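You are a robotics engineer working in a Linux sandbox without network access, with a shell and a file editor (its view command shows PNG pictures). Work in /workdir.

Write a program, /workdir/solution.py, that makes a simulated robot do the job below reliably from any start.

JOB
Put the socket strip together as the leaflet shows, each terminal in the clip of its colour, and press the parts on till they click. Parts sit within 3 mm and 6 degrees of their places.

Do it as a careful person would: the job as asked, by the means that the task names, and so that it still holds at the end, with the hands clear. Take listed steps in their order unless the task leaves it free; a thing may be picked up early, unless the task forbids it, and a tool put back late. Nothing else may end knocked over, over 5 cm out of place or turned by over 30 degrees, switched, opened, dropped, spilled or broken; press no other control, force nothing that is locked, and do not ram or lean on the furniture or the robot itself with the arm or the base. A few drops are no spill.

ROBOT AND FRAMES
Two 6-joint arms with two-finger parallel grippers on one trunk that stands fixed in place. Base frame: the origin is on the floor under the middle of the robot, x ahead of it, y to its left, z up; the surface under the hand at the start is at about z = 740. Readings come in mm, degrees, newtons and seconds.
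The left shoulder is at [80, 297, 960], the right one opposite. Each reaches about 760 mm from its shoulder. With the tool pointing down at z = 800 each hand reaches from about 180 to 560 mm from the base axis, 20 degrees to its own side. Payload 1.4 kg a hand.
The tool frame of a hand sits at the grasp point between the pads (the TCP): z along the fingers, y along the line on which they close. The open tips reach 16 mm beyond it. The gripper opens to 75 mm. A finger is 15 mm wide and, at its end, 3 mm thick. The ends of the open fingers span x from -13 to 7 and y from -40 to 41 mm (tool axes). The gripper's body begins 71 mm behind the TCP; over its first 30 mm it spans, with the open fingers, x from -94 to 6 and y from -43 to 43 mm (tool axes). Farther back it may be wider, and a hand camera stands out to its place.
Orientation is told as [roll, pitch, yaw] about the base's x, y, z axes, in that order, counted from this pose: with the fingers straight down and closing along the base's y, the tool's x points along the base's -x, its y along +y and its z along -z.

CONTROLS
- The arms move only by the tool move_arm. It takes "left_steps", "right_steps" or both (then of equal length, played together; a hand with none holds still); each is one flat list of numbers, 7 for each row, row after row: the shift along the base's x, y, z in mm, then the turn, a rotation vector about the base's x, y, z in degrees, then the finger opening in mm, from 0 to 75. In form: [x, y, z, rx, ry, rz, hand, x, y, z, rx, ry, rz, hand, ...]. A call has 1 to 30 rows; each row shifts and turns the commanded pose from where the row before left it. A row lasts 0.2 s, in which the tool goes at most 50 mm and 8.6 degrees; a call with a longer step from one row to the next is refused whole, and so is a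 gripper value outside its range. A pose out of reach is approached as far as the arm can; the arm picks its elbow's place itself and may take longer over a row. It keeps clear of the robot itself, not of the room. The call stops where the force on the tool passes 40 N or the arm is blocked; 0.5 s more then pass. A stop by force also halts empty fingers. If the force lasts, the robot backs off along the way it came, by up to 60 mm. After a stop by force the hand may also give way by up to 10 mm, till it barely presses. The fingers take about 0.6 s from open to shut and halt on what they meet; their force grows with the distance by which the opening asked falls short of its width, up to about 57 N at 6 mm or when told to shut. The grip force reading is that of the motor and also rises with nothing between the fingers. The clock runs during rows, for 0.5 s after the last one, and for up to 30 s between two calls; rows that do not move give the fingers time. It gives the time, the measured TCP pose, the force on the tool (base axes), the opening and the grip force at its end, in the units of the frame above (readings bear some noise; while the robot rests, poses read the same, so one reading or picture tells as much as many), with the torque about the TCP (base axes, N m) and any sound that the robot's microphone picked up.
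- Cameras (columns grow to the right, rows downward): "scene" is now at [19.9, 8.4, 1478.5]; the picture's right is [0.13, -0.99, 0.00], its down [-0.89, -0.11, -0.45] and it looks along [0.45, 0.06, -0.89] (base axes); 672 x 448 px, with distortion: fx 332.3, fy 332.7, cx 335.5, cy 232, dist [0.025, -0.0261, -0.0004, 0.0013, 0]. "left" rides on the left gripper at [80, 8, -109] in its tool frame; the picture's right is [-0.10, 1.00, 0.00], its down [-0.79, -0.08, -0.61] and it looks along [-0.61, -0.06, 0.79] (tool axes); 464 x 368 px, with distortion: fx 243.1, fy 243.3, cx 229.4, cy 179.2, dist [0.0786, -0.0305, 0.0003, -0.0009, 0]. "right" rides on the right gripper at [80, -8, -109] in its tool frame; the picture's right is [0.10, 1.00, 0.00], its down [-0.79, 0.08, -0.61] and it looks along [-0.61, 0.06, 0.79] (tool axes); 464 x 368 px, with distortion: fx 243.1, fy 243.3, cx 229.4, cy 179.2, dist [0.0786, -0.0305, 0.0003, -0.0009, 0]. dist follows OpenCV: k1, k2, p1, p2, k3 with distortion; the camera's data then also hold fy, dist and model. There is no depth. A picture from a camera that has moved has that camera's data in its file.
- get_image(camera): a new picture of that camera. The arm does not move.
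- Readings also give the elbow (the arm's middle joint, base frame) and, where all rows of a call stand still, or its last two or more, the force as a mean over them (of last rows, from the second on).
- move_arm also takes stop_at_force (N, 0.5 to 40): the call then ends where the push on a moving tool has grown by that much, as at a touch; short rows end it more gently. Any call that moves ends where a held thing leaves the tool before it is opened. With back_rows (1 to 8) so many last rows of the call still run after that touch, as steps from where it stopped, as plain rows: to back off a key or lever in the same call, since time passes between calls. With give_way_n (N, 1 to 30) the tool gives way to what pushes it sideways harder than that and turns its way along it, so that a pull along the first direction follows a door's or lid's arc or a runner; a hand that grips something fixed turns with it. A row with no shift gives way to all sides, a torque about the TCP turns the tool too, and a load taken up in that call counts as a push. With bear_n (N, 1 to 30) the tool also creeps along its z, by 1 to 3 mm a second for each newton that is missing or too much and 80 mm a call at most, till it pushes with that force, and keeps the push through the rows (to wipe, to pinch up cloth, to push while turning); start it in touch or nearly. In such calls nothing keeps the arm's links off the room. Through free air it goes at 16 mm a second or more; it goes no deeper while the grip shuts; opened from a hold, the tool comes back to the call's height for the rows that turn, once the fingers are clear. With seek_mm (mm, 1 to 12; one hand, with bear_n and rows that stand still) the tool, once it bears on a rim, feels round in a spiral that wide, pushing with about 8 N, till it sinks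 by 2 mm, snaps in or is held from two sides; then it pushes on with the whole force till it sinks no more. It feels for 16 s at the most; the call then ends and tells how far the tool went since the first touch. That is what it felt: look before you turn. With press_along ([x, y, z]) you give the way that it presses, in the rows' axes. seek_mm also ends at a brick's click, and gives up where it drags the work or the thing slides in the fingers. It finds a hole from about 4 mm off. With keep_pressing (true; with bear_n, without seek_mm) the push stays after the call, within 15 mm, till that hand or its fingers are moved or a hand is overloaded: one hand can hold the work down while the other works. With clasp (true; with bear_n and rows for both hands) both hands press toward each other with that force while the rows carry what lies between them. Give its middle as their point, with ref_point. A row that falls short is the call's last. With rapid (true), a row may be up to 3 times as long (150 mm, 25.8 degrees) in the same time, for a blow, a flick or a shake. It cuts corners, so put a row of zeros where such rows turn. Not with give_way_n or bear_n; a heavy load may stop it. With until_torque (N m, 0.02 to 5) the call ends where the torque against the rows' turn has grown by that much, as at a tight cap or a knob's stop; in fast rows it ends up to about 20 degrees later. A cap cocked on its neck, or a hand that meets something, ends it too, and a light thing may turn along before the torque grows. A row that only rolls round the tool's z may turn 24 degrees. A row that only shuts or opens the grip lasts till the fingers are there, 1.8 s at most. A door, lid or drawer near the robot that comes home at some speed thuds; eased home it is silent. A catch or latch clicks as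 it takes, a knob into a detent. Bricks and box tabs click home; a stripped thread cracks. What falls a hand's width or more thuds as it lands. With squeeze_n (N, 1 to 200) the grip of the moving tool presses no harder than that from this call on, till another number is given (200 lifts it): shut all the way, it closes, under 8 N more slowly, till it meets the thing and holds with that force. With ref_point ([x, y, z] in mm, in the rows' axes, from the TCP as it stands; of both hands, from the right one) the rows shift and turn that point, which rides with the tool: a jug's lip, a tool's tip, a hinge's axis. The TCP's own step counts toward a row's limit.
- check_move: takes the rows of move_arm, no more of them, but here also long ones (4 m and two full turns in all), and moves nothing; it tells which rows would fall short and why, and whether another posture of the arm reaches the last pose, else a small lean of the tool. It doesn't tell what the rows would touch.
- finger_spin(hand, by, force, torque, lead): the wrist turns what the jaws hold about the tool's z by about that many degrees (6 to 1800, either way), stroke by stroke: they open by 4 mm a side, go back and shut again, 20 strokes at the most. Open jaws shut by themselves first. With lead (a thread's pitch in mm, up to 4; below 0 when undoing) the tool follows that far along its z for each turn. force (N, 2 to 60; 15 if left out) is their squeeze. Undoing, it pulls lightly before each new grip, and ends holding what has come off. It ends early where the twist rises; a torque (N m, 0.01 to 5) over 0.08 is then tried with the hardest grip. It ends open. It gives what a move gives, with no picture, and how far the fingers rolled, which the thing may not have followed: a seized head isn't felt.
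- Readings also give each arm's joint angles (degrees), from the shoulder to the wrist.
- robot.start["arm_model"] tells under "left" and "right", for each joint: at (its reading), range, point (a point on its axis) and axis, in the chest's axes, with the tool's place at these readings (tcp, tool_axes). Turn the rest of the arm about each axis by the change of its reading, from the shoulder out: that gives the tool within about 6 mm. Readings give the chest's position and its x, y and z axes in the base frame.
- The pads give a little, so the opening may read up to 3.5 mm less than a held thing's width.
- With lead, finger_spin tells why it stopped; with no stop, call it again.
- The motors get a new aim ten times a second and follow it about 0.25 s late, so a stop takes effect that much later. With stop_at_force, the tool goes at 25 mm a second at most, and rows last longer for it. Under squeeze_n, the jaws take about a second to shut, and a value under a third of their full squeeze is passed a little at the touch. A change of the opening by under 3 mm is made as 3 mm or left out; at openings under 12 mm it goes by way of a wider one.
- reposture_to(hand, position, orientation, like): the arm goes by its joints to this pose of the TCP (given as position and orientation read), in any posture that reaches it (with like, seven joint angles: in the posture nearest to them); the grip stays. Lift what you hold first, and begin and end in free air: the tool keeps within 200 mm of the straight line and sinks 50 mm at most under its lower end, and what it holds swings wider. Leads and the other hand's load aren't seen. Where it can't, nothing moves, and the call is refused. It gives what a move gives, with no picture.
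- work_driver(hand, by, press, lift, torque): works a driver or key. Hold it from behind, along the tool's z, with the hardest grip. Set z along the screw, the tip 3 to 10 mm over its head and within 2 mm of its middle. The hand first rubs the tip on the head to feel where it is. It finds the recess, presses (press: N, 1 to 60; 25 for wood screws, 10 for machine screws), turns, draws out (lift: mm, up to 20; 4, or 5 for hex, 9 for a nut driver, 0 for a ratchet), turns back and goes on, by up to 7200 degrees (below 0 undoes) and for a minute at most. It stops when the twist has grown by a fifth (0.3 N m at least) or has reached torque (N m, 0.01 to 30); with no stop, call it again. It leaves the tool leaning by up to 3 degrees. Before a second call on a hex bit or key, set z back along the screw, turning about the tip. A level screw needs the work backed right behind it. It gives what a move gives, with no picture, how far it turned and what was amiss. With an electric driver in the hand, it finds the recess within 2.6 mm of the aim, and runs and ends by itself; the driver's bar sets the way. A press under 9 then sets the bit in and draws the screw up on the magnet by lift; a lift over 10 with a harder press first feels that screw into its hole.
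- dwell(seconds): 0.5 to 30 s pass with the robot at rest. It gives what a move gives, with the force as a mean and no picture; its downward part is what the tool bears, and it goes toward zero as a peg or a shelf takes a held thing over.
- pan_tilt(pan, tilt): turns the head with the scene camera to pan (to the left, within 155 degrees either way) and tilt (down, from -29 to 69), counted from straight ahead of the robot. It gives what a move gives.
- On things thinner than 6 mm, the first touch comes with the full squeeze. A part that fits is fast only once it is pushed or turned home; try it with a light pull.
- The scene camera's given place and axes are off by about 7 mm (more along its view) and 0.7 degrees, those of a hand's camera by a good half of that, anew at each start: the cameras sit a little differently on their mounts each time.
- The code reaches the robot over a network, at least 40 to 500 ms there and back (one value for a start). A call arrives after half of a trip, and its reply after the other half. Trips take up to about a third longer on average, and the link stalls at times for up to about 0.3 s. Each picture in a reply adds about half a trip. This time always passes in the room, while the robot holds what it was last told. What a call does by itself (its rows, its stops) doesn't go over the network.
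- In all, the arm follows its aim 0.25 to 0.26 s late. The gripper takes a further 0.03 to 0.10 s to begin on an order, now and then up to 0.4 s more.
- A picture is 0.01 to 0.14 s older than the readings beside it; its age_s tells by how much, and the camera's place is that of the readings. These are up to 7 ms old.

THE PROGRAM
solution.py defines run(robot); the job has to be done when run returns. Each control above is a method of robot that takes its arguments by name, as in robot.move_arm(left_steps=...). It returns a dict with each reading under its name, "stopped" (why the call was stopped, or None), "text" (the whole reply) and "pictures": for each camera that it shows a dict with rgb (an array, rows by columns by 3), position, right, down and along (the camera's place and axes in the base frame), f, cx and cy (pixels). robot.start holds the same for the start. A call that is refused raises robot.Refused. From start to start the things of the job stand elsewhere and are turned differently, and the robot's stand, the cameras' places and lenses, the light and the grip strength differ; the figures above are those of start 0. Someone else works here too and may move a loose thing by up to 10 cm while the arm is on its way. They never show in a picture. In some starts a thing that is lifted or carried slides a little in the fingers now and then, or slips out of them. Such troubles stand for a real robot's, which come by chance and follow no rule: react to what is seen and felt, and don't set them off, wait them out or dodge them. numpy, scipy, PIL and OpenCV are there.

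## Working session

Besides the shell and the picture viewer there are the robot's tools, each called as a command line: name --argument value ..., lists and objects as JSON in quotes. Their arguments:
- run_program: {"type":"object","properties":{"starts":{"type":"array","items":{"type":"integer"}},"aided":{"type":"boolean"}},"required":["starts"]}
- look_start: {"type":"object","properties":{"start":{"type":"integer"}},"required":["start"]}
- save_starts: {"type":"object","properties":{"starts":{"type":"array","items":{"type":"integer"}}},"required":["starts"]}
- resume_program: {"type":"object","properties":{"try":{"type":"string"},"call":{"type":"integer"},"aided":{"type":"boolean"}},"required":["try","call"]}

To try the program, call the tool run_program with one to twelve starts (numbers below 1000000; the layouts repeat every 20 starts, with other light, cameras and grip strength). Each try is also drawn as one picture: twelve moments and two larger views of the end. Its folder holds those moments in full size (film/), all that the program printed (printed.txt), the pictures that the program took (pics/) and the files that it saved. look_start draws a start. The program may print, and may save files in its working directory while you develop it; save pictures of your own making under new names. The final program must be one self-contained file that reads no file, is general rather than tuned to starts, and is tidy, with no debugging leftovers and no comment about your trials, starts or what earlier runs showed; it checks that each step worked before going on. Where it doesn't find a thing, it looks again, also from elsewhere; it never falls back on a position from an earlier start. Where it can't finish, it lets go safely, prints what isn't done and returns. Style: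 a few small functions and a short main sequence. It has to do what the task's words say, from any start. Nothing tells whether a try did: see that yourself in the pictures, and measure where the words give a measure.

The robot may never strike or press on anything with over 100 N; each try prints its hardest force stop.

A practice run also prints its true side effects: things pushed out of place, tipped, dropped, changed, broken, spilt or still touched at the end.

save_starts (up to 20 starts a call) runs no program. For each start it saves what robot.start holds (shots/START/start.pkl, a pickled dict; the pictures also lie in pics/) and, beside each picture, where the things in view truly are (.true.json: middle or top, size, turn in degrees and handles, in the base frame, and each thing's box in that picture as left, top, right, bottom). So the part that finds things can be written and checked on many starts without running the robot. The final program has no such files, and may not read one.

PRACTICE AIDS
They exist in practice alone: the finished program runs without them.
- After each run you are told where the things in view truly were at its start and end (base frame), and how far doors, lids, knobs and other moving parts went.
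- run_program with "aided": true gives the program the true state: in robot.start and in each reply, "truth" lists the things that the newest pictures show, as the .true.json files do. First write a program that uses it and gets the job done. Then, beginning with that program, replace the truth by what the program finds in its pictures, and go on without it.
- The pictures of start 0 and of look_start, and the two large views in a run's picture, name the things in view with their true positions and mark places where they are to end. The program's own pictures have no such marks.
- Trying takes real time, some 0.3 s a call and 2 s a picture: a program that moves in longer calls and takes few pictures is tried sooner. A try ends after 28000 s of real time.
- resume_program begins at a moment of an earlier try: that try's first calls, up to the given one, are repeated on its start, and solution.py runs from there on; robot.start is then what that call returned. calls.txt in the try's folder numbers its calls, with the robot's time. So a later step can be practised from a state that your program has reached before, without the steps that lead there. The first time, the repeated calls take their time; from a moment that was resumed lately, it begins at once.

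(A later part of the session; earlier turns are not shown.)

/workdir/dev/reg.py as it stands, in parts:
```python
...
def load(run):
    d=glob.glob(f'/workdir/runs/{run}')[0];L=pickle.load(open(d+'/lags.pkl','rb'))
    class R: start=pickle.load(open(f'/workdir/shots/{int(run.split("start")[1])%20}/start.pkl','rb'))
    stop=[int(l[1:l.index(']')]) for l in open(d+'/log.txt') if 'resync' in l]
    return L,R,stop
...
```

```bash
cd /workdir && cat src/c_vision.py src/d_find.py src/f_look.py
```

```text
# ---------------------------------------------------------------- fitting shapes to pictures

FITS = 0.55    # the share of a shape's edges that a picture has to show


class Picture:
    def __init__(self, data):
        self.data = data
        self.rgb = data['rgb'].astype(np.float32)
        steps = np.diff(cv2.blur(self.rgb, (1, 5)), axis=1)
        self.grain = 0.5 + 2.5 * np.median(abs(steps.mean(2)))
        self.mask = np.zeros(self.rgb.shape[:2], np.uint8)
        self.pose = flat(*data['position'])
        axes = np.array([data['right'], data['down'], data['along']]).T
        self.pose[:3, :3] = Rotation.from_matrix(axes).as_matrix()

    def project(self, points):
        """The pixels of points that are given in the camera's frame."""
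        k1, k2, p1, p2, k3 = self.data['dist']
        depth = np.maximum(points[..., 2], 1)
        x, y = points[..., 0] / depth, points[..., 1] / depth
        r = np.minimum(x * x + y * y, 2.5)
        gain = 1 + r * (k1 + r * (k2 + r * k3))
        u = x * gain + 2 * p1 * x * y + p2 * (r + 2 * x * x)
        v = y * gain + 2 * p2 * x * y + p1 * (r + 2 * y * y)
        return np.stack([self.data['cx'] + self.data['f'] * u, self.data['cy'] + self.data['fy'] * v], -1)

    def shows(self, pixels):
        column, row = pixels.round().astype(int).T
        height, width = self.mask.shape
        inside = (column > 3) & (column < width - 4) & (row > 3) & (row < height - 4)
        inside[inside] = self.mask[row[inside], column[inside]] == 0
        return inside

    def normals(self, points, along):
        """Which way is across each edge in the picture, and how long a millimetre of it looks."""
        tangent = self.project(points + along) - self.project(points)
        return unit(tangent[:, ::-1] * [-1, 1]), norm(tangent, axis=1)


def sample(image, pixels, how=cv2.INTER_LINEAR):
    return cv2.remap(image, pixels.astype(np.float32), None, how, borderMode=cv2.BORDER_REPLICATE)


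def cast(rays, shapes, poses, ground):
    """Depth, colour and face (0 to 2, or 3 for the ground) that rays from the camera meet."""
    depth, colour, face = np.full(len(rays), 9.0), np.tile(ground, (len(rays), 1)) * 1.0, np.full(len(rays), 3)
    for shape, T in zip(shapes, poses):
        slope = (1 / (rays @ T[:3, :3] + 1e-7)).T.astype(np.float32)
        ends = (shape.boxes[:, :2] - inv(T)[:3, 3].astype(np.float32))[..., None] * slope
        enter, leave = np.minimum(ends[:, 0], ends[:, 1]), np.maximum(ends[:, 0], ends[:, 1]).min(1)
        reach = enter.max(1)
        reach[(reach > leave) | (reach < 0)] = 9
        hit = np.flatnonzero(reach.min(0) < depth)
        nearest = reach.argmin(0)[hit]
        depth[hit], colour[hit] = reach[nearest, hit], shape.boxes[nearest, 2]
        face[hit] = enter[nearest, :, hit].argmax(1)
    return depth, colour, face


def contrast(colours, faces):
    """The change of colour across edges that holds in any light; zero where there is none."""
    least, most = np.array([0.25, 0.25, 0.8, 0.6])[faces], np.array([0.85, 0.85, 1.3, 1.3])[faces]
    level, hue = norm(colours, axis=2), unit(colours)
    brighter = np.maximum(level * least - (level * most)[::-1], 0)
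    change = (hue[0] - hue[1]) * (level * (least + most) / 2).mean(0)[:, None]
    change += (brighter[0] - brighter[1])[:, None] * unit(hue.sum(0))
    return unit(change) * (norm(change, axis=1) > 12)[:, None]


def shape_edges(picture, shapes, poses, ground):
    """The edge points in sight: their numbers, normals, changes of colour and weights."""
    points = np.vstack([apply(T, shape.points) for shape, T in zip(shapes, poses)])
    along = np.vstack([shape.along @ T[:3, :3].T for shape, T in zip(shapes, poses)])
    index = np.flatnonzero(picture.shows(picture.project(points)) & (points[:, 2] > 0.6 * norm(points, axis=1)))
    points, along = points[index], along[index]
    aside = 0.3 * unit(np.cross(points, along))
    depths, colours, faces = map(np.array, zip(*(cast(points + s * aside, shapes, poses, ground) for s in (1, -1))))
    gap = (depths - 1) * norm(points, axis=1)
    real = (colours[0] != colours[1]).any(1) | (faces[0] != faces[1]) | (abs(gap[0] - gap[1]) > 3)
    keep = real & (gap.min(0) > -1.5)
    normal, length = picture.normals(points, along)
    return index[keep], normal[keep], contrast(colours, faces)[keep], np.minimum(length, 1)[keep]


def find_edges(picture, pixels, normal, change, reach):
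    """How far along its normal each edge lies from its pixel, and how clear it is."""
    offsets = np.arange(-reach - 1, reach + 1.1, 0.5)
    line = pixels[:, None] + normal[:, None] * offsets[:, None]
    tangent = (normal[:, ::-1] * [1, -1])[:, None]
    profile = sum(sample(picture.rgb, line + k * tangent, cv2.INTER_CUBIC) for k in range(-2, 3)) / 5
    slope, known = profile[:, 2:] - profile[:, :-2], change.any(1)
    strength = np.where(known[:, None], (slope * change[:, None]).sum(2), norm(slope, axis=2) * (reach <= 2))
    before, at, after, offsets = strength[:, :-2], strength[:, 1:-1], strength[:, 2:], offsets[2:-2]
    merit = at * (at >= before) * (at > after) * np.exp(-(offsets / reach) ** 2)
    best = np.arange(len(merit)), merit.argmax(1)
    fraction = 0.25 * (before - after)[best] / np.minimum((before - 2 * at + after)[best], -1e-3)
    grain = picture.grain * np.where(known, np.hypot(change.sum(1) / 1.8, 0.3), 1)
    clarity = np.clip((at[best] / grain - 0.8) / 4, 0, 1) * (merit[best] > 0) * np.where(known, 1, 0.3)
    return offsets[best[1]] + np.clip(fraction, -0.5, 0.5), clarity


def linearise(picture, points_at, x, index):
    """The pixels of some edge points, and how they move with each unknown."""
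    pixels = picture.project(points_at(x)[index])
    moved = [picture.project(points_at(x + 0.01 * e)[index]) for e in np.eye(len(x))]
    return pixels, (np.stack(moved, -1) - pixels[..., None]) / 0.01


def rough_search(picture, points_at, edges_at, cov):
    """Tries many values of the unknowns, ever closer round the best ones."""
    random, root = np.random.default_rng(0), np.linalg.cholesky(cov)
    best = np.zeros((1, len(cov)))
    for count, spread, width in ((3000, 1, 3), (1000, 0.4, 2.5), (700, 0.2, 2), (700, 0.08, 1.2)):
        index, normal, change, _ = edges_at(best[0])
        use = random.permutation(np.flatnonzero(change.any(1)))[:150]
        if len(use) < 5:
            break
        pixels, slopes = linearise(picture, points_at, best[0], index[use])
        trials = best[np.arange(count) % len(best)] + spread * random.normal(size=(count, len(cov))) @ root.T
        pixels = pixels + np.tensordot(trials - best[0], slopes, (1, 2))
        image = cv2.GaussianBlur(picture.rgb, (0, 0), width / 2.5)
        across = sample(image, pixels + width * normal[use]) - sample(image, pixels - width * normal[use])
        merit = np.tanh(np.einsum('tpc,pc->tp', across, change[use]) / 40).mean(1)
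        merit -= 0.002 * (np.linalg.solve(root, trials.T) ** 2).sum(0)
        best = trials[np.argsort(-merit)[:int(12 * spread) + 1]]
    return best[0]


def align(picture, points_at, edges_at, cov, rough=True):
    """Fits unknowns of mean zero and covariance cov, so that points_at(x) lies on the picture's edges.

    Returns the unknowns, their new covariance, and for each edge point the weight
    with which it was expected and with which it was found.
    """
    x = rough_search(picture, points_at, edges_at, cov) if rough else np.zeros(len(cov))
    prior = information = inv(cov)
    expected, found = np.zeros((2, len(points_at(x))))
    for reach in (5, 3, 2, 1.5):
        index, normal, change, weight = edges_at(x)
        if len(index) < 5:
            return x, cov, expected, found
        pixels, slopes = linearise(picture, points_at, x, index)
        offset, clarity = find_edges(picture, pixels, normal, change, reach)
        slopes, move = np.einsum('pk,pkx->px', normal, slopes), np.zeros(len(x))
        for _ in range(5):
            trust = weight * clarity / (1 + ((offset - slopes @ move) * 3 / reach) ** 2)
            information = prior + slopes.T @ (slopes * trust[:, None])
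            move = np.linalg.solve(information, slopes.T @ (trust * offset) - prior @ x)
        x = x + move
    expected[index] = weight * change.any(1)
    found[index] = expected[index] * (clarity > 0.2) * (abs(offset - slopes @ move) < 0.8)
    return x, inv(information), expected, found


def fit_shapes(picture, shapes, poses_at, cov, ground, rough=True):
    """Fits shapes whose poses in the camera's frame are poses_at(x); also tells how well each fits."""
    def points_at(x):
        return np.vstack([apply(T, shape.points) for shape, T in zip(shapes, poses_at(x))])

    def edges_at(x):
        return shape_edges(picture, shapes, poses_at(x), ground)

    x, cov, expected, found = align(picture, points_at, edges_at, cov, rough)
    starts = np.cumsum([0] + [len(shape.points) for shape in shapes[:-1]])
    return x, cov, np.add.reduceat(found, starts), np.add.reduceat(expected, starts)


# Corners of a finger in the tool's frame, with y counted outward from its pad.
FINGER = np.array([[6.3, 2.5, 14], [7.5, 6.5, -14.2], [7.55, 18.3, -42.9],
                   [6.3, 0, 14], [-7.7, 0, 14], [-37.6, 0.7, -25.1], [7.5, 0, -52], [7.5, 28, -52], [-60, 10, -52]])


def finger_corners(side, opening):
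    return (FINGER + [0, opening / 2, 0]) * [1, side, 1]


def mask_gripper(picture, mount, opening):
    picture.mask[270:] = 1
    for side in (-1, 1):
        outline = picture.project(apply(inv(mount), finger_corners(side, opening)))
        cv2.fillConvexPoly(picture.mask, cv2.convexHull(outline.round().astype(np.int32)), 1)
    picture.mask = cv2.dilate(picture.mask, np.ones((7, 7), np.uint8))


def fit_mount(picture, mount, opening):
    """The camera's true pose in the tool's frame, from the outline of the open fingers."""
    points, along, outward = [], [], []
    for side, (a, b, count, out) in itertools.product((-1, 1), ((0, 1, 10, 1), (1, 2, 16, 1), (3, 4, 6, -1),
                                                                (4, 5, 14, -1), (3, 0, 3, 0))):
        corners = finger_corners(side, opening)
        points += list(np.linspace(corners[a], corners[b], count + 2)[1:-1])
        along += [unit(corners[b] - corners[a])] * count
        outward += [(0, side * out, out == 0)] * count

    def points_at(x, shift=0):
        return apply(inv(mount @ pose(x)), np.array(points) + shift)

    def edges_at(x):
        normal, _ = picture.normals(points_at(x), points_at(x, along) - points_at(x))
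        way = np.sign(((picture.project(points_at(x, outward)) - picture.project(points_at(x))) * normal).sum(1))
        return np.arange(len(way)), normal * way[:, None], unit(np.ones((len(way), 3))), np.full(len(way), 4.0)

    x, _, expected, found = align(picture, points_at, edges_at, np.diag([4, 4, 6, 0.3, 0.3, 0.3]) ** 2)
    return mount @ pose(x), found.sum() / expected.sum()


# ---------------------------------------------------------------- finding things by their looks

CELL = 2.5


def grid(middle, half):
    """Points on the table round a middle."""
    x, y = (m + CELL * np.arange(-(h // CELL), h // CELL + 1) for m, h in zip(middle, half))
    return np.stack(np.meshgrid(x, y, [TABLE_TOP], indexing='ij'), -1)[:, :, 0]


def tones(rgb):
    """Colours on a scale on which brightness counts less than hue."""
    logs = np.log(np.maximum(rgb, 0) + 25, dtype=np.float32)
    return logs - 0.8 * logs.mean(-1, keepdims=True)


class TopView:
    """A picture laid out flat on the table."""

    def __init__(self, picture, camera, middle, half):
        self.eye, self.points = camera[:3, 3], grid(middle, half)
        seen = apply(inv(camera), self.points)
        pixels = picture.project(seen)
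        self.shown = picture.shows(pixels.reshape(-1, 2)).reshape(pixels.shape[:2]) & (seen[..., 2] > 0)
        self.rgb = sample(picture.rgb, pixels)
        self.blur = 0.3 + (self.eye[2] - TABLE_TOP) / picture.data['f'] / CELL

    def render(self, shape, place, ground):
        """The cells round a shape at a place, and their colours."""
        corners = apply(place, shape.points) - self.eye
        corners = self.eye[:2] + corners[:, :2] * (TABLE_TOP - self.eye[2]) / corners[:, 2:]
        points = grid((corners.min(0) + corners.max(0)) / 2, np.ptp(corners, axis=0) / 2 + 10)
        _, colour, face = cast(points.reshape(-1, 3) - self.eye, [shape], [flat(*-self.eye) @ place], ground)
        colour, face = colour.reshape(points.shape), face.reshape(points.shape[:2])
        shadow = cv2.GaussianBlur((face < 3) * 1.0, (0, 0), 8 / CELL)
        colour *= np.choose(face, (0.5, 0.5, 1, 1 - 0.7 * shadow))[..., None]
        grey = colour.mean(2, keepdims=True).repeat(3, 2)
        hue = cv2.GaussianBlur(colour - grey, (0, 0), 1.6 * self.blur)
        return points, cv2.GaussianBlur(grey, (0, 0), self.blur) + hue

    def search(self, shape, ground, yaws, allowed):
        """The best likeness of a shape among the allowed cells, and the pose that has it."""
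        window = np.ix_(*(grown(allowed, shape.size.max() / 2 + 20).any(axis) for axis in (1, 0)))
        image = tones(np.where(self.shown[..., None], self.rgb, np.median(self.rgb[allowed], 0))[window])
        image, cells, allowed = image - image.mean((0, 1)), self.points[window], allowed[window]
        shrink, best = 1 - shape.size[2] / (self.eye[2] - TABLE_TOP), (0, None)
        for yaw in yaws:
            place = flat(*cells[allowed].mean(0)[:2], TRAY_FLOOR if ground == TRAY else TABLE_TOP, yaw)
            points, rgb = self.render(shape, place, ground)
            template, size = tones(rgb) - tones(rgb).mean((0, 1)), rgb.shape[1::-1]
            shared = fftconvolve(image, template[::-1, ::-1], 'same', (0, 1)).sum(2) / np.prod(size)
            seen, wanted = (cv2.blur(image ** 2, size) - cv2.blur(image, size) ** 2).sum(2), template.var((0, 1)).sum()
            likeness = allowed * 2 * shared / (seen + wanted)
            if likeness.max() > best[0]:
                shift = cells.reshape(-1, 3)[likeness.argmax()] - points.mean((0, 1))
                best = likeness.max(), flat(*shift * shrink) @ place
        return best

    def trays(self):
        """The cells of the two green trays."""
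        red, green, blue = np.moveaxis(cv2.GaussianBlur(self.rgb, (0, 0), 1) + 10, -1, 0)
        mask = ((green > 1.2 * red) & (green > 1.05 * blue) & self.shown).astype(np.uint8)
        outlines = cv2.findContours(mask, cv2.RETR_EXTERNAL, cv2.CHAIN_APPROX_SIMPLE)[0]
        return [self.inside(outline) for outline in sorted(outlines, key=cv2.contourArea)[-2:]]

    def under(self, thing, margin):
        return (abs(apply(inv(thing.pose), self.points)[..., :2]) < thing.shape.size[:2] / 2 + margin).all(2)

    def inside(self, outline):
        return cv2.fillConvexPoly(np.zeros(self.shown.shape, np.uint8), cv2.convexHull(outline), 1) > 0


def grown(mask, x, y=None):
    """The cells within so many mm of a mask."""
    size = 2 * int(x / CELL) + 1, 2 * int((y or x) / CELL) + 1
    return cv2.dilate(mask.astype(np.uint8), np.ones(size, np.uint8)) > 0


# ---------------------------------------------------------------- looking with a hand's camera

def hand_picture(arm):
    picture = arm.picture()
    mask_gripper(picture, arm.mount, arm.width())
    return picture


def compare(arm, picture, thing, place, shift, turn, slide=0.2, seated=None):
    """Fits the arm's errors, a thing near a place and the held part to a picture.

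    Shift, turn and slide say how unsure the last two are. The scores tell how well the thing fits,
    and how well the held part does, or else a part that is seated on the thing.
    """
    shapes, spread = [thing.shape], [shift, shift, turn]
    if arm.held or seated:
        shapes.append((arm.held or seated).shape)
        spread += [slide, 0.3, slide, 0.3, slide, 0.3]

    def poses_at(x):
        seen = inv(arm.pose(x[:6]) @ arm.mount) @ place @ flat(x[6], x[7], 0, x[8])
        if arm.held:
            return [seen, inv(arm.mount) @ pose(x[9:]) @ arm.in_hand]
        return [seen, seen @ seated.pose @ pose(x[9:])] if seated else [seen]

    cov = np.diag([0] * 6 + spread) ** 2.0
    cov[:6, :6] = arm.bias_cov + np.diag(0.08 + 0.01 * abs(arm.links - arm.seen_at)) ** 2
    x, cov, found, expected = fit_shapes(picture, shapes, poses_at, cov, thing.ground())
    debug(picture, shapes, poses_at(x), thing.ground(), thing.kind.name, x, found / (expected + 3), expected)
    return x, cov, found / (expected + 3)


def look(arm, thing, shift, turn, slide=0.2, picture=None, seated=None):
    """Corrects the poses of the arm, of a thing and of the held part from a picture, and gives the scores."""
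    picture = picture or hand_picture(arm)
    x, cov, scores = compare(arm, picture, thing, thing.pose, shift, turn, slide, seated)
    moved = [((10, 4, slide), 0.1)] * int(scores[0] < 0.7)
    slid = [((shift, turn, 4), 0.25)] * int(bool(arm.held) and slide > 0.3 and scores[1] < 0.45)
    for doubts, margin in moved + slid:
        wider = compare(arm, picture, thing, thing.pose, *doubts, seated)
        if wider[2].sum() > scores.sum() + margin:
            log('WIDER', doubts, scores, wider[2])
            x, cov, scores = wider
    if scores[0] > FITS:
        arm.bias, arm.bias_cov, arm.seen_at = arm.bias + x[:6], cov[:6, :6], arm.links
        thing.pose = thing.pose @ flat(x[6], x[7], 0, x[8])
    if arm.held and scores[1] > FITS:
        arm.in_hand = pose(x[9:]) @ arm.in_hand
    return scores


def watch(arm, thing, *doubts, picture=None):
    """Looks at a thing, and makes sure that it is still there."""
    if look(arm, thing, *doubts, picture=picture)[0] <= FITS:
        raise Mishap(f'the {thing.kind.name} is not where it was')


def sight(arm, thing):
    """Finds a part below the hand, where its place is known only roughly."""
    picture, yaw, camera = hand_picture(arm), yaw_of(thing.pose), arm.pose() @ arm.mount
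    if thing.shape.size[0] < 100:
        view = TopView(picture, camera, thing.pose[:2, 3], np.full(2, thing.shape.size.max() / 2 + 70))
        turns = np.arange(-40, 50, 10) if thing.kind is SOCKET else np.arange(-90, 90, 10)
        guesses = [view.search(thing.shape, thing.ground(), yaw + some, view.under(thing, 25))[1]
                   for some in turns.reshape(-1, 3)]
        thing.pose = max((guess for guess in [thing.pose] + guesses if guess is not None),
                         key=lambda guess: compare(arm, picture, thing, guess, 5, 5)[2][0])
    watch(arm, thing, 5, 5, picture=picture)
    if thing.kind is SOCKET:
        camera = arm.pose() @ arm.mount
        thing.pose = min((thing.pose, thing.pose @ flat(yaw=90)), key=lambda place: sample(
            picture.rgb, picture.project(apply(inv(camera) @ place, PIN_HOLES))).sum())
    if abs(wrap(yaw_of(thing.pose) - yaw)) > 45:
        raise Turned(f'the {thing.kind.name} lies at another angle')


def calibrate(arm, things):
    """Learns the errors of the arm's readings and of its camera's place from views of the long things."""
    offsets, arm.origin, arm.opening = [], np.eye(4), WIDE
    for thing in things:
        copy, seen = Thing(thing.kind, thing.pose), False
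        copy.shape = thing.shape
        for crosswise in (True, False):
            views = [at_height(copy.pose @ grasp, TRAVEL + 20) for grasp, _ in grasps(thing.kind, crosswise)]
            view = next((view for view in views if stretch(arm, view) < np.inf), None)
            if view is None:
                continue
            arm.travel(view)
            picture = arm.picture()
            mount, score = fit_mount(picture, arm.mount, arm.width())
            log('mount', score, mount[:3, 3])
            arm.mount = mount if score > FITS else arm.mount
            mask_gripper(picture, arm.mount, arm.width())
            seen |= look(arm, copy, *((3, 1) if seen else (12, 4)), picture=picture)[0] > FITS
        offsets += [thing.pose[:2, 3] - copy.pose[:2, 3]] * int(seen)
    if not offsets:
        raise Mishap(f'the {arm.side} hand sees nothing that it knows')
    arm.origin, arm.calibrated = flat(*np.mean(offsets, 0)), True
    log('calibrated', arm.side, arm.bias, offsets)
```

```bash
cd /workdir && cat dev/dbg.py; cat dev/sub.py; cat dev/sm.py; cat dev/st.py; cat dev/sc.py; ls; ls runs* 2>/dev/null | head -50
```

```text
# ---- development aids
import pickle, sys, traceback
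np.set_printoptions(linewidth=200, suppress=True, precision=2)
class Rec:
    def __init__(s, robot):
        s.r = robot; s.start = robot.start; s.Refused = robot.Refused; s.n = 0; s.log = []; s.t = 0
    def __getattr__(s, name):
        if name.startswith('__'): raise AttributeError(name)
        def call(**kw):
            o = getattr(s.r, name)(**kw); s.n += 1; s.t = o.get('time', s.t)
            s.log.append((s.n, name, kw, {k: v for k, v in o.items() if k != 'pictures'}))
            return o
        return call
REC = [None]; LOG = []; SHOTS = []
def log(*a):
    LOG.append(f'[{REC[0].n if REC[0] else 0}] ' + ' '.join(f'{x:.2f}' if isinstance(x, float) else str(x) for x in a))
def debug(picture, shapes, poses, ground, name, x, scores, expected):
    log('   fit', len(SHOTS), name, x, 'score', scores, expected.round())
    SHOTS.append((REC[0].n, name, picture.data, picture.mask, [s.boxes for s in shapes], poses, ground))
LAGS = []
def lagged(arm, aims, before, touch, links):
    LAGS.append(dict(n=REC[0].n, side=arm.side, moved=aims[-1] != aims[0], way=arm.way, lag=arm.aim - arm.motors, before=before, q=arm.motors, touch=touch, rows=len(aims), err=arm.links - links, held=arm.held and arm.held.kind.name))
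class _P(pickle.Pickler):
    def persistent_id(s, o):
        if isinstance(o, Rec): return 'robot'
        if isinstance(o, type) and globals().get(o.__name__) is o: return 'class ' + o.__name__
        if isinstance(o, Shape):
            for k, v in globals().items():
                if v is o: return 'class ' + k
            for i, v in enumerate([HOUSING] + LEAFLET):
                if v.shape is o: return 'shape %d' % i
        if isinstance(o, Kind): return 'kind %d' % ([HOUSING] + LEAFLET).index(o)
    def reducer_override(s, o):
        if not isinstance(o, type) and globals().get(type(o).__name__) is type(o) and hasattr(o, '__dict__'):
            return object.__new__, (type(o),), o.__dict__
        return NotImplemented
class _U(pickle.Unpickler):
    def persistent_load(s, p):
        if p == 'robot': return REC[0]
        if p[0] == 'c': return globals()[p[6:]]
        k = ([HOUSING] + LEAFLET)[int(p.split()[1])]
        return k if p[0] == 'k' else k.shape
def checkpoint(name, state):
    with open(f'ck_{name}_{REC[0].n}.pkl', 'wb') as f: _P(f).dump(state)
    log('checkpoint', name)
def restore(blob):
    import io, base64, zlib
    return _U(io.BytesIO(zlib.decompress(base64.b64decode(blob)))).load()
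def show(a, tag=''):
    r = a.reply
    log(tag, 'pose', a.pose()[:3, 3], angles_of(a.pose()), 'lag', a.aim - a.motors, 'F', r[a.side + '_wrist_force'], 'w', a.width(), r['stopped'] or '', [l for l in r['text'].split('\n') if 'sound' in l or 'click' in l or 'reach' in l] or '')
def harness(main):
    def run(robot):
        REC[0] = Rec(robot); LOG.clear(); SHOTS.clear(); LAGS.clear()
        try: main(REC[0])
        except Exception: traceback.print_exc(file=sys.stdout)
        open('log.txt', 'w').write('\n'.join(LOG) + '\n')
        pickle.dump(LAGS, open('lags.pkl', 'wb')); pickle.dump(SHOTS, open('fits.pkl', 'wb')); pickle.dump(REC[0].log, open('calls.pkl', 'wb'))
    return run
def truth(robot, name):
    return [flat(*t['centre'][:2], t['foot_top_z'][0], t['yaw']) for t in robot.start['truth'] if name in t['name'] and 'tray' not in t['name']]
def sub(f,a,b):
    f='/workdir/'+f;s=open(f).read(); assert s.count(a)==1,(f,a,s.count(a)); open(f,'w').write(s.replace(a,b))
# sm.py run : one line per attempt
import sys,glob,re
for d in sorted(glob.glob(f'/workdir/runs/{sys.argv[1]}*')):
    print('##',d.split('/')[-1]);line=''
    for l in open(d+'/log.txt'):
        l=l.strip();n=l.split(' ')[0]
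        if '===' in l:
            if line: print(line)
            w=l.split();line=' '.join([n]+[x for x in w[2:6] if x[0].isalpha()])+': '
        elif 'LAND' in l: line+='L'
        elif 'DOWN' in l: line+='d'
        elif 'BEAR' in l and 'True' in l: line+='!'+l.split()[2]+' '
        elif 'TOP' in l: line+='T'
        elif 'SEATED' in l: line+=' s'+l.split()[2]
        elif 'MISHAP' in l: line+=' '+n+' M:'+l.split('MISHAP')[1]
        elif '!!' in l and 'snap None' not in l: line+=' <'+l[:60]+'>'
    print(line)
# st.py run from to : stages of landings (along, across, height, tilts), in the sweep's directions
import sys,glob,re,subprocess,numpy as np
d=glob.glob(f'/workdir/runs/{sys.argv[1]}*')[0];lo,hi=int(sys.argv[2]),int(sys.argv[3])
T={l.split()[0]:re.search(r'T\[.*?\]',l).group() for l in subprocess.run(['python','/workdir/dev/ld.py',d.split('/')[-1]],capture_output=True,text=True).stdout.split('\n') if 'T[' in l}
line=''
for l in open(d+'/log.txt'):
    n=int(l[1:l.index(']')])
    if not lo<=n<=hi: continue
    if '===' in l: print(l.strip()[:30]);line=''
    elif 'STAGE' in l:
        v=[float(x) for x in re.search(r'STAGE \[(.*?)\]',l).group(1).split()];line+='|%5.1f%5.1f%5.1f'%tuple(v[:3])+('%4.0f%3.0f'%(v[4],v[3]) if len(v)>3 else '')
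    elif 'LAND' in l: print(n,re.search(r'\(.*\)',l).group().replace(' ','').replace("'",'')[1:-1].ljust(17),line,T.get(str(n),'').replace('  ',' '));line=''
# sc.py run : per part, outcomes of landings (true z below lead-in = in)
import sys,subprocess,re,glob
LI={'terminal':4.5,'grommet':22,'carrier':6,'socket':16,'switch':16,'rocker':6,'cover':14.5}
for d in sorted(glob.glob(f'/workdir/runs/{sys.argv[1]}*')):
    d=d.split('/')[-1];print('##',d);line=''
    for l in subprocess.run(['python','/workdir/dev/ld.py',d],capture_output=True,text=True).stdout.split('\n'):
        if '===' in l:
            print(line);w=l.split();line=w[0]+' '+w[3][:7]+':';k=[x for x in LI if x in l];k=k[0] if k else None
        elif 'T[' in l and 'HOME' not in l:
            t=[float(x) for x in re.search(r'T\[(.*?)\]',l).group(1).split()];a=re.search(r'\((.*?)\)',l).group(1).split(', ')
            line+=f' {a[0]}'+(f'in{t[2]:.0f}' if t[2]<LI[k]-1.9 else f'X({t[0]:.0f},{t[1]:.0f},{t[2]:.0f})')+(f'm{a[3]}' if float(a[3])>2.5 else '')
    print(line)
dev
pics
runs
shots
solution.py
src
start0
002_start0
003_start0
004_start0
005_start0
006_start0
007_start0
008_start0
009_start0
009_start3
010_start3
011_start0
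012_start14
013_start14
014_start14
015_start14
016_start5
017_start5
018_start14
018_start5
019_start5
020_start5
021_start14
021_start5
022_start14
022_start5
023_start14
023_start5
024_start1
024_start7
025_start3
025_start4
026_start3
027_start3
028_start4
028_start6
```

```bash
cd /workdir && python dev/st.py 028_start4 122 330; python dev/sm.py 028; cat dev/ld.py; cat shots/4/pics/000_scene.true.json | python -c "
import json,sys
d=json.load(sys.stdin)
for t in (d if isinstance(d,list) else d['things']): print({k:v for k,v in t.items() if k!='box'})" | head -8
```

```text
[122] === fit grommet left 3.0
139 00d1.5,1,1,4.5    | -4.5 -3.3  7.6  -8 -0|  0.6 -3.2  2.2  -8 -0|  1.2  3.4  4.3  -1  8|  2.8  1.9  2.4  -1  0 T[ -1.2 -3.8 23.0]
147 01d1.5,1,-1,1.5   | -2.4 -6.0  7.6  -8 -0|  2.1 -3.9  1.8  -8 -0|  1.4  0.4  0.7  -1  8|  1.4  0.3 -6.6  -1  0 T[ -0.5  0.3 13.0]
155 00d2.5,1,1,5.9    | -3.1 -3.9  7.5  -8 -0| -0.5 -2.0  3.1  -8 -1|  1.6  4.5  5.8  -1  7|  3.4  3.4  4.1  -1 -1 T[ -2.4 -0.6 24.0]
163 10d1.5,-1,1,2.0   | -4.5 -3.1  6.4  -8 -0| -0.4 -1.7  3.9  -7 -0|  0.5 -0.4  5.1  -0  8|  0.8  0.3  3.2   0  0 T[ 2.0  0.3 24.0]
171 01d0.5,1,-1,3.8   | -4.7 -5.4  9.0  -8 -0|  1.1 -4.8  3.1  -8  0|  1.9 -2.4  2.7  -1  9|  2.6 -1.9  3.5  -0  1 T[ -2.2  4.8 23.0]
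179 11d1.5,-1,-1,0.4  | -3.8 -3.8  8.1  -8  0| -2.9 -4.5  3.6  -7  0| -3.0 -2.8  2.2   0  9| -2.2 -3.0  2.4   0  1 T[ 3.9  6.5 24.0]
187 00d1.5,1,1,3.1    | -4.2 -5.4  8.0  -8  0|  0.2 -1.9  2.8  -8  0| -1.1  2.4  6.0  -0  7|  0.7  1.1  4.1  -0 -0 T[ -2.9 -1.0 24.0]
195 01d2.5,1,-1,5.0   | -4.6 -3.9  6.5  -8  0|  1.2 -6.0  2.7  -8  0|  1.2 -6.1  2.7  -0  9|  2.8 -3.3  3.3  -1  1 T[ -3.2  3.5 23.0]
203 00d1.5,1,1,5.8    | -3.4 -4.6  8.4  -8  0|  0.2 -4.4  2.7  -7  0|  1.9  0.9  5.4  -1  8|  2.9  0.1  4.0  -1 -0 T[ -3.6 -4.5 24.0]
211 10d0.5,-1,1,1.0   | -5.0 -4.5  8.1  -8 -0| -1.9 -1.8  4.2  -7 -1| -2.2 -0.9  5.5   1  8| -1.7 -0.3  3.6   0 -0 T[ 4.0 -0.4 24.0]
219 01d1.5,1,-1,1.3   | -1.9 -2.8  6.5  -8 -0|  0.3 -5.0  1.4  -8 -0| -0.1 -4.5  1.1  -0  9|  1.3 -2.4  1.5  -0  1 T[ 0.3  4.1 22.0]
227 11d1.5,-1,-1,0.8  | -6.9 -7.3  9.4  -8  0| -3.6 -6.9  4.1  -7  1| -3.2 -3.4  2.7   0  9| -2.3 -2.2  2.6   1  0 T[ 3.5  5.6 24.0]
235 00d2.5,1,1,5.6    | -3.8 -3.3  7.4  -8 -0|  0.6 -1.2  2.9  -8 -0|  1.5  4.7  5.6  -0  7|  3.6  3.2  4.0  -1 -1 T[ -3.0  1.1 24.0]
243 01d1.5,1,-1,2.5   | -3.4 -4.3  7.7  -8 -0|  1.1 -5.1  2.6  -8  0|  1.7 -0.7  0.6  -0  8|  2.8  0.7  1.4  -0  0 T[ -0.7  1.3 22.0]
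251 00d0.5,1,1,3.0    | -3.8 -4.8  8.0  -8  0|  2.1 -3.8  1.5  -8  0| -0.7  3.4  1.9  -0  7|  0.9  2.2  2.2  -0 -0 T[ -0.1 -1.6 22.0]
259 10d1.5,-1,1,1.8   | -4.8 -3.8  6.8  -8 -0| -3.0 -2.1  3.8  -7 -1| -2.6 -0.0  5.4   0  8| -1.6  2.4  3.2   1 -0 T[ 3.9  1.2 24.0]
267 01d1.5,1,-1,1.1   | -3.5 -4.7  6.5  -8 -0|  0.7 -4.3  1.4  -7 -0| -0.2 -2.5  0.9  -0  8|  1.3 -2.1  1.5  -0  1 T[ 0.5  5.0 22.0]
275 11d2.5,-1,-1,0.9  | -3.8 -4.4  6.6  -8  0| -2.6 -5.6  3.6  -7  0| -4.1 -3.0  2.1   0  9| -3.4 -3.6  2.3   1  1 T[ 3.0  6.3 24.0]
[286] === fit grommet left 3.0
303 00d1.5,1,1,1.7    | -3.1 -3.3  7.9  -8 -0|  0.5 -5.3  1.3  -8 -0| -2.8  4.1 -0.5   0  7| -2.0  2.2 -9.2   0  0 T[ 1.2 -1.0 11.0]
311 01d1.5,1,-1,1.7   | -3.5 -6.2  7.8  -8  0|  0.7 -5.7  1.7  -8 -0|  0.6  0.1 -0.4  -0  8|  1.6  3.2 -6.6  -0 -0 T[ -0.1  1.6 14.0]
319 00d2.5,1,1,4.0    | -1.5 -3.9  7.7  -8 -0| -0.1 -3.8  1.8  -7  0|  0.6  1.9  4.3  -0  7|  2.0 -0.2  2.5  -1  0 T[ -2.6 -4.5 24.0]
327 10d1.5,-1,1,1.4   | -3.6 -4.2  8.0  -8  0| -1.9 -3.3  2.9  -7  0| -1.6  0.7  4.2   0  8| -0.6  0.8  2.2   0  0 T[ 2.1 -1.3 24.0]
## 028_start4
[4] fit brown terminal left: LLd!15  s0.85
[45] fit green terminal left: LLd!15  s0.85
[80] fit blue terminal left: LLLd!10  s0.85
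[122] fit grommet left: LLLLLLLLLLLLLLLLLL [276] M: grommet it does not go in
[286] fit grommet left: LLLLLd s0.71
[344] fit grommet left: LLLLLLLd s0.91
[423] move carrier left:  [427] M: carrier the carrier is not where it was
[431] fit carrier left: LLd!20  s0.87
[477] fit socket left: LLd!15  s0.96
[514] move socket right: 
[533] fit socket left: LLd!15  s0.96
[578] move switch right: 
[593] fit switch left: LLd!15 T s0.74
[640] fit rocker left: LLLLLd!15  s0.69
[703] move rocker right: 
[720] fit rocker left: LLLLLd!15  s0.90
[785] move cover right: 
[802] fit cover left: LLLd!20  s0.97
## 028_start6
[4] move housing right: 
[23] fit brown terminal left: LLLd!15  s0.85
[74] fit green terminal left: LLLd!15  s0.85
[121] fit blue terminal left: LLLd!15  s0.85
[168] fit grommet left: LLLLLd s0.82
[226] fit grommet left: LLLLLd s0.92
[288] move carrier left: 
[301] fit carrier left: LLd!25  s0.91
[347] fit socket right: LLd!15  s0.95
[386] fit socket right: LLd!15  s0.94
[421] fit switch right: LLd!15 T s0.67
[462] fit rocker right: LLLLLd!15  s0.80
[521] fit rocker right: LLLLLLLd!15  s0.81
[598] move cover right: 
[611] fit cover right: LLLdLd!20  s0.97
# ld.py run [from to] : landings against the truth
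import sys,glob,pickle,re,numpy as np
np.set_printoptions(linewidth=200,suppress=True,precision=1,formatter={'float':lambda x:'%5.1f'%x})
d=glob.glob(f'/workdir/runs/{sys.argv[1]}*')[0];C={n:o for n,_,_,o in pickle.load(open(d+'/calls.pkl','rb'))}
lo,hi=(int(sys.argv[2]),int(sys.argv[3])) if len(sys.argv)>2 else (0,1e9)
S={'brown':([-50],4),'green':([0],4),'blue':([50],4),'grommet':([-93.5,93.5],14),'carrier':([0],32),'socket':([-54,54],30),'switch':([0],30),'rocker':([-12,12],51),'cover':([0],46)}
N={'brown':'brown terminal','green':'green terminal','blue':'blue terminal','socket':'socket module','switch':'switch module'}
def tru(n,k):
    T=C[n].get('truth') or [];H=[t for t in T if 'housing' in t['name']]
    if not H: return ''
    H=H[0];a=np.radians(H['yaw']);R=np.array([[np.cos(a),np.sin(a)],[-np.sin(a),np.cos(a)]])
    P=[t for t in T if N.get(k,k) in t['name'] and 'tray' not in t['name'] and np.hypot(*(np.array(t['centre'][:2])-H['centre'][:2]))<120]
    if not P: return ''
    t=max(P,key=lambda t:t['foot_top_z'][0]);p=R@(np.array(t['centre'][:2])-H['centre'][:2])
    x=min(S[k][0],key=lambda x:abs(x-p[0]))
    return f"T{np.array([p[0]-x,p[1],t['foot_top_z'][0]-740-S[k][1]])} yaw {(t['yaw']-H['yaw']+45)%90-45:.0f} tilt {t['tilt']}"
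near=sc=''
for l in open(d+'/log.txt'):
    n=int(l[1:l.index(']')])
    if not lo<=n<=hi: continue
    A=[np.array([float(x) for x in s.replace(',',' ').split()]) for s in re.findall(r'\[([-\d\., e]+)\]',l[l.index(']'):])]
    if '===' in l: print(l.strip()[:100]);k=l.split()[3]
    elif ' near ' in l: near=A[0][:3]
    elif re.search(r' fit \d',l): sc=l.split()[2]+' '+' '.join('%.2f'%x for x in A[1])
    elif 'LAND' in l: print(n,re.search(r'\(.*\)',l).group().ljust(10),'est',A[0][[0,1,2,5]],'F%4.1f'%A[1][2],tru(n,k),'|',sc)
    elif 'HOME' in l: print(n,'HOME'.ljust(35),'est',A[0][[0,1,2,5]],'     ',tru(n,k),'|',sc)
{'name': 'socket housing', 'centre': [459.0, 174.0, 759.0], 'size': [190.0, 59.0, 38.0], 'yaw': -64.0, 'tilt': 0, 'foot_top_z': [740.0, 778.0]}
{'name': 'cable grommet', 'centre': [441.0, 511.0, 756.0], 'size': [12.0, 26.0, 24.0], 'yaw': -84.0, 'tilt': 0, 'foot_top_z': [744.0, 768.0]}
{'name': 'cable grommet', 'centre': [449.0, 422.0, 756.0], 'size': [12.0, 26.0, 24.0], 'yaw': -84.0, 'tilt': 0, 'foot_top_z': [744.0, 768.0]}
{'name': 'brown terminal', 'centre': [382.0, 390.0, 752.0], 'size': [18.0, 28.0, 17.0], 'yaw': -84.0, 'tilt': 0, 'foot_top_z': [744.0, 761.0]}
{'name': 'green terminal', 'centre': [368.0, 529.0, 752.0], 'size': [18.0, 28.0, 17.0], 'yaw': -84.0, 'tilt': 0, 'foot_top_z': [744.0, 761.0]}
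{'name': 'blue terminal', 'centre': [375.0, 460.0, 752.0], 'size': [18.0, 28.0, 17.0], 'yaw': -84.0, 'tilt': 0, 'foot_top_z': [744.0, 761.0]}
{'name': 'carrier frame', 'centre': [549.0, 477.0, 751.0], 'size': [190.0, 59.0, 14.0], 'yaw': -84.0, 'tilt': 0, 'foot_top_z': [744.0, 758.0]}
{'name': 'socket module', 'centre': [456.0, -52.0, 759.0], 'size': [48.0, 48.0, 30.0], 'yaw': -90.0, 'tilt': 0, 'foot_top_z': [744.0, 774.0]}
```

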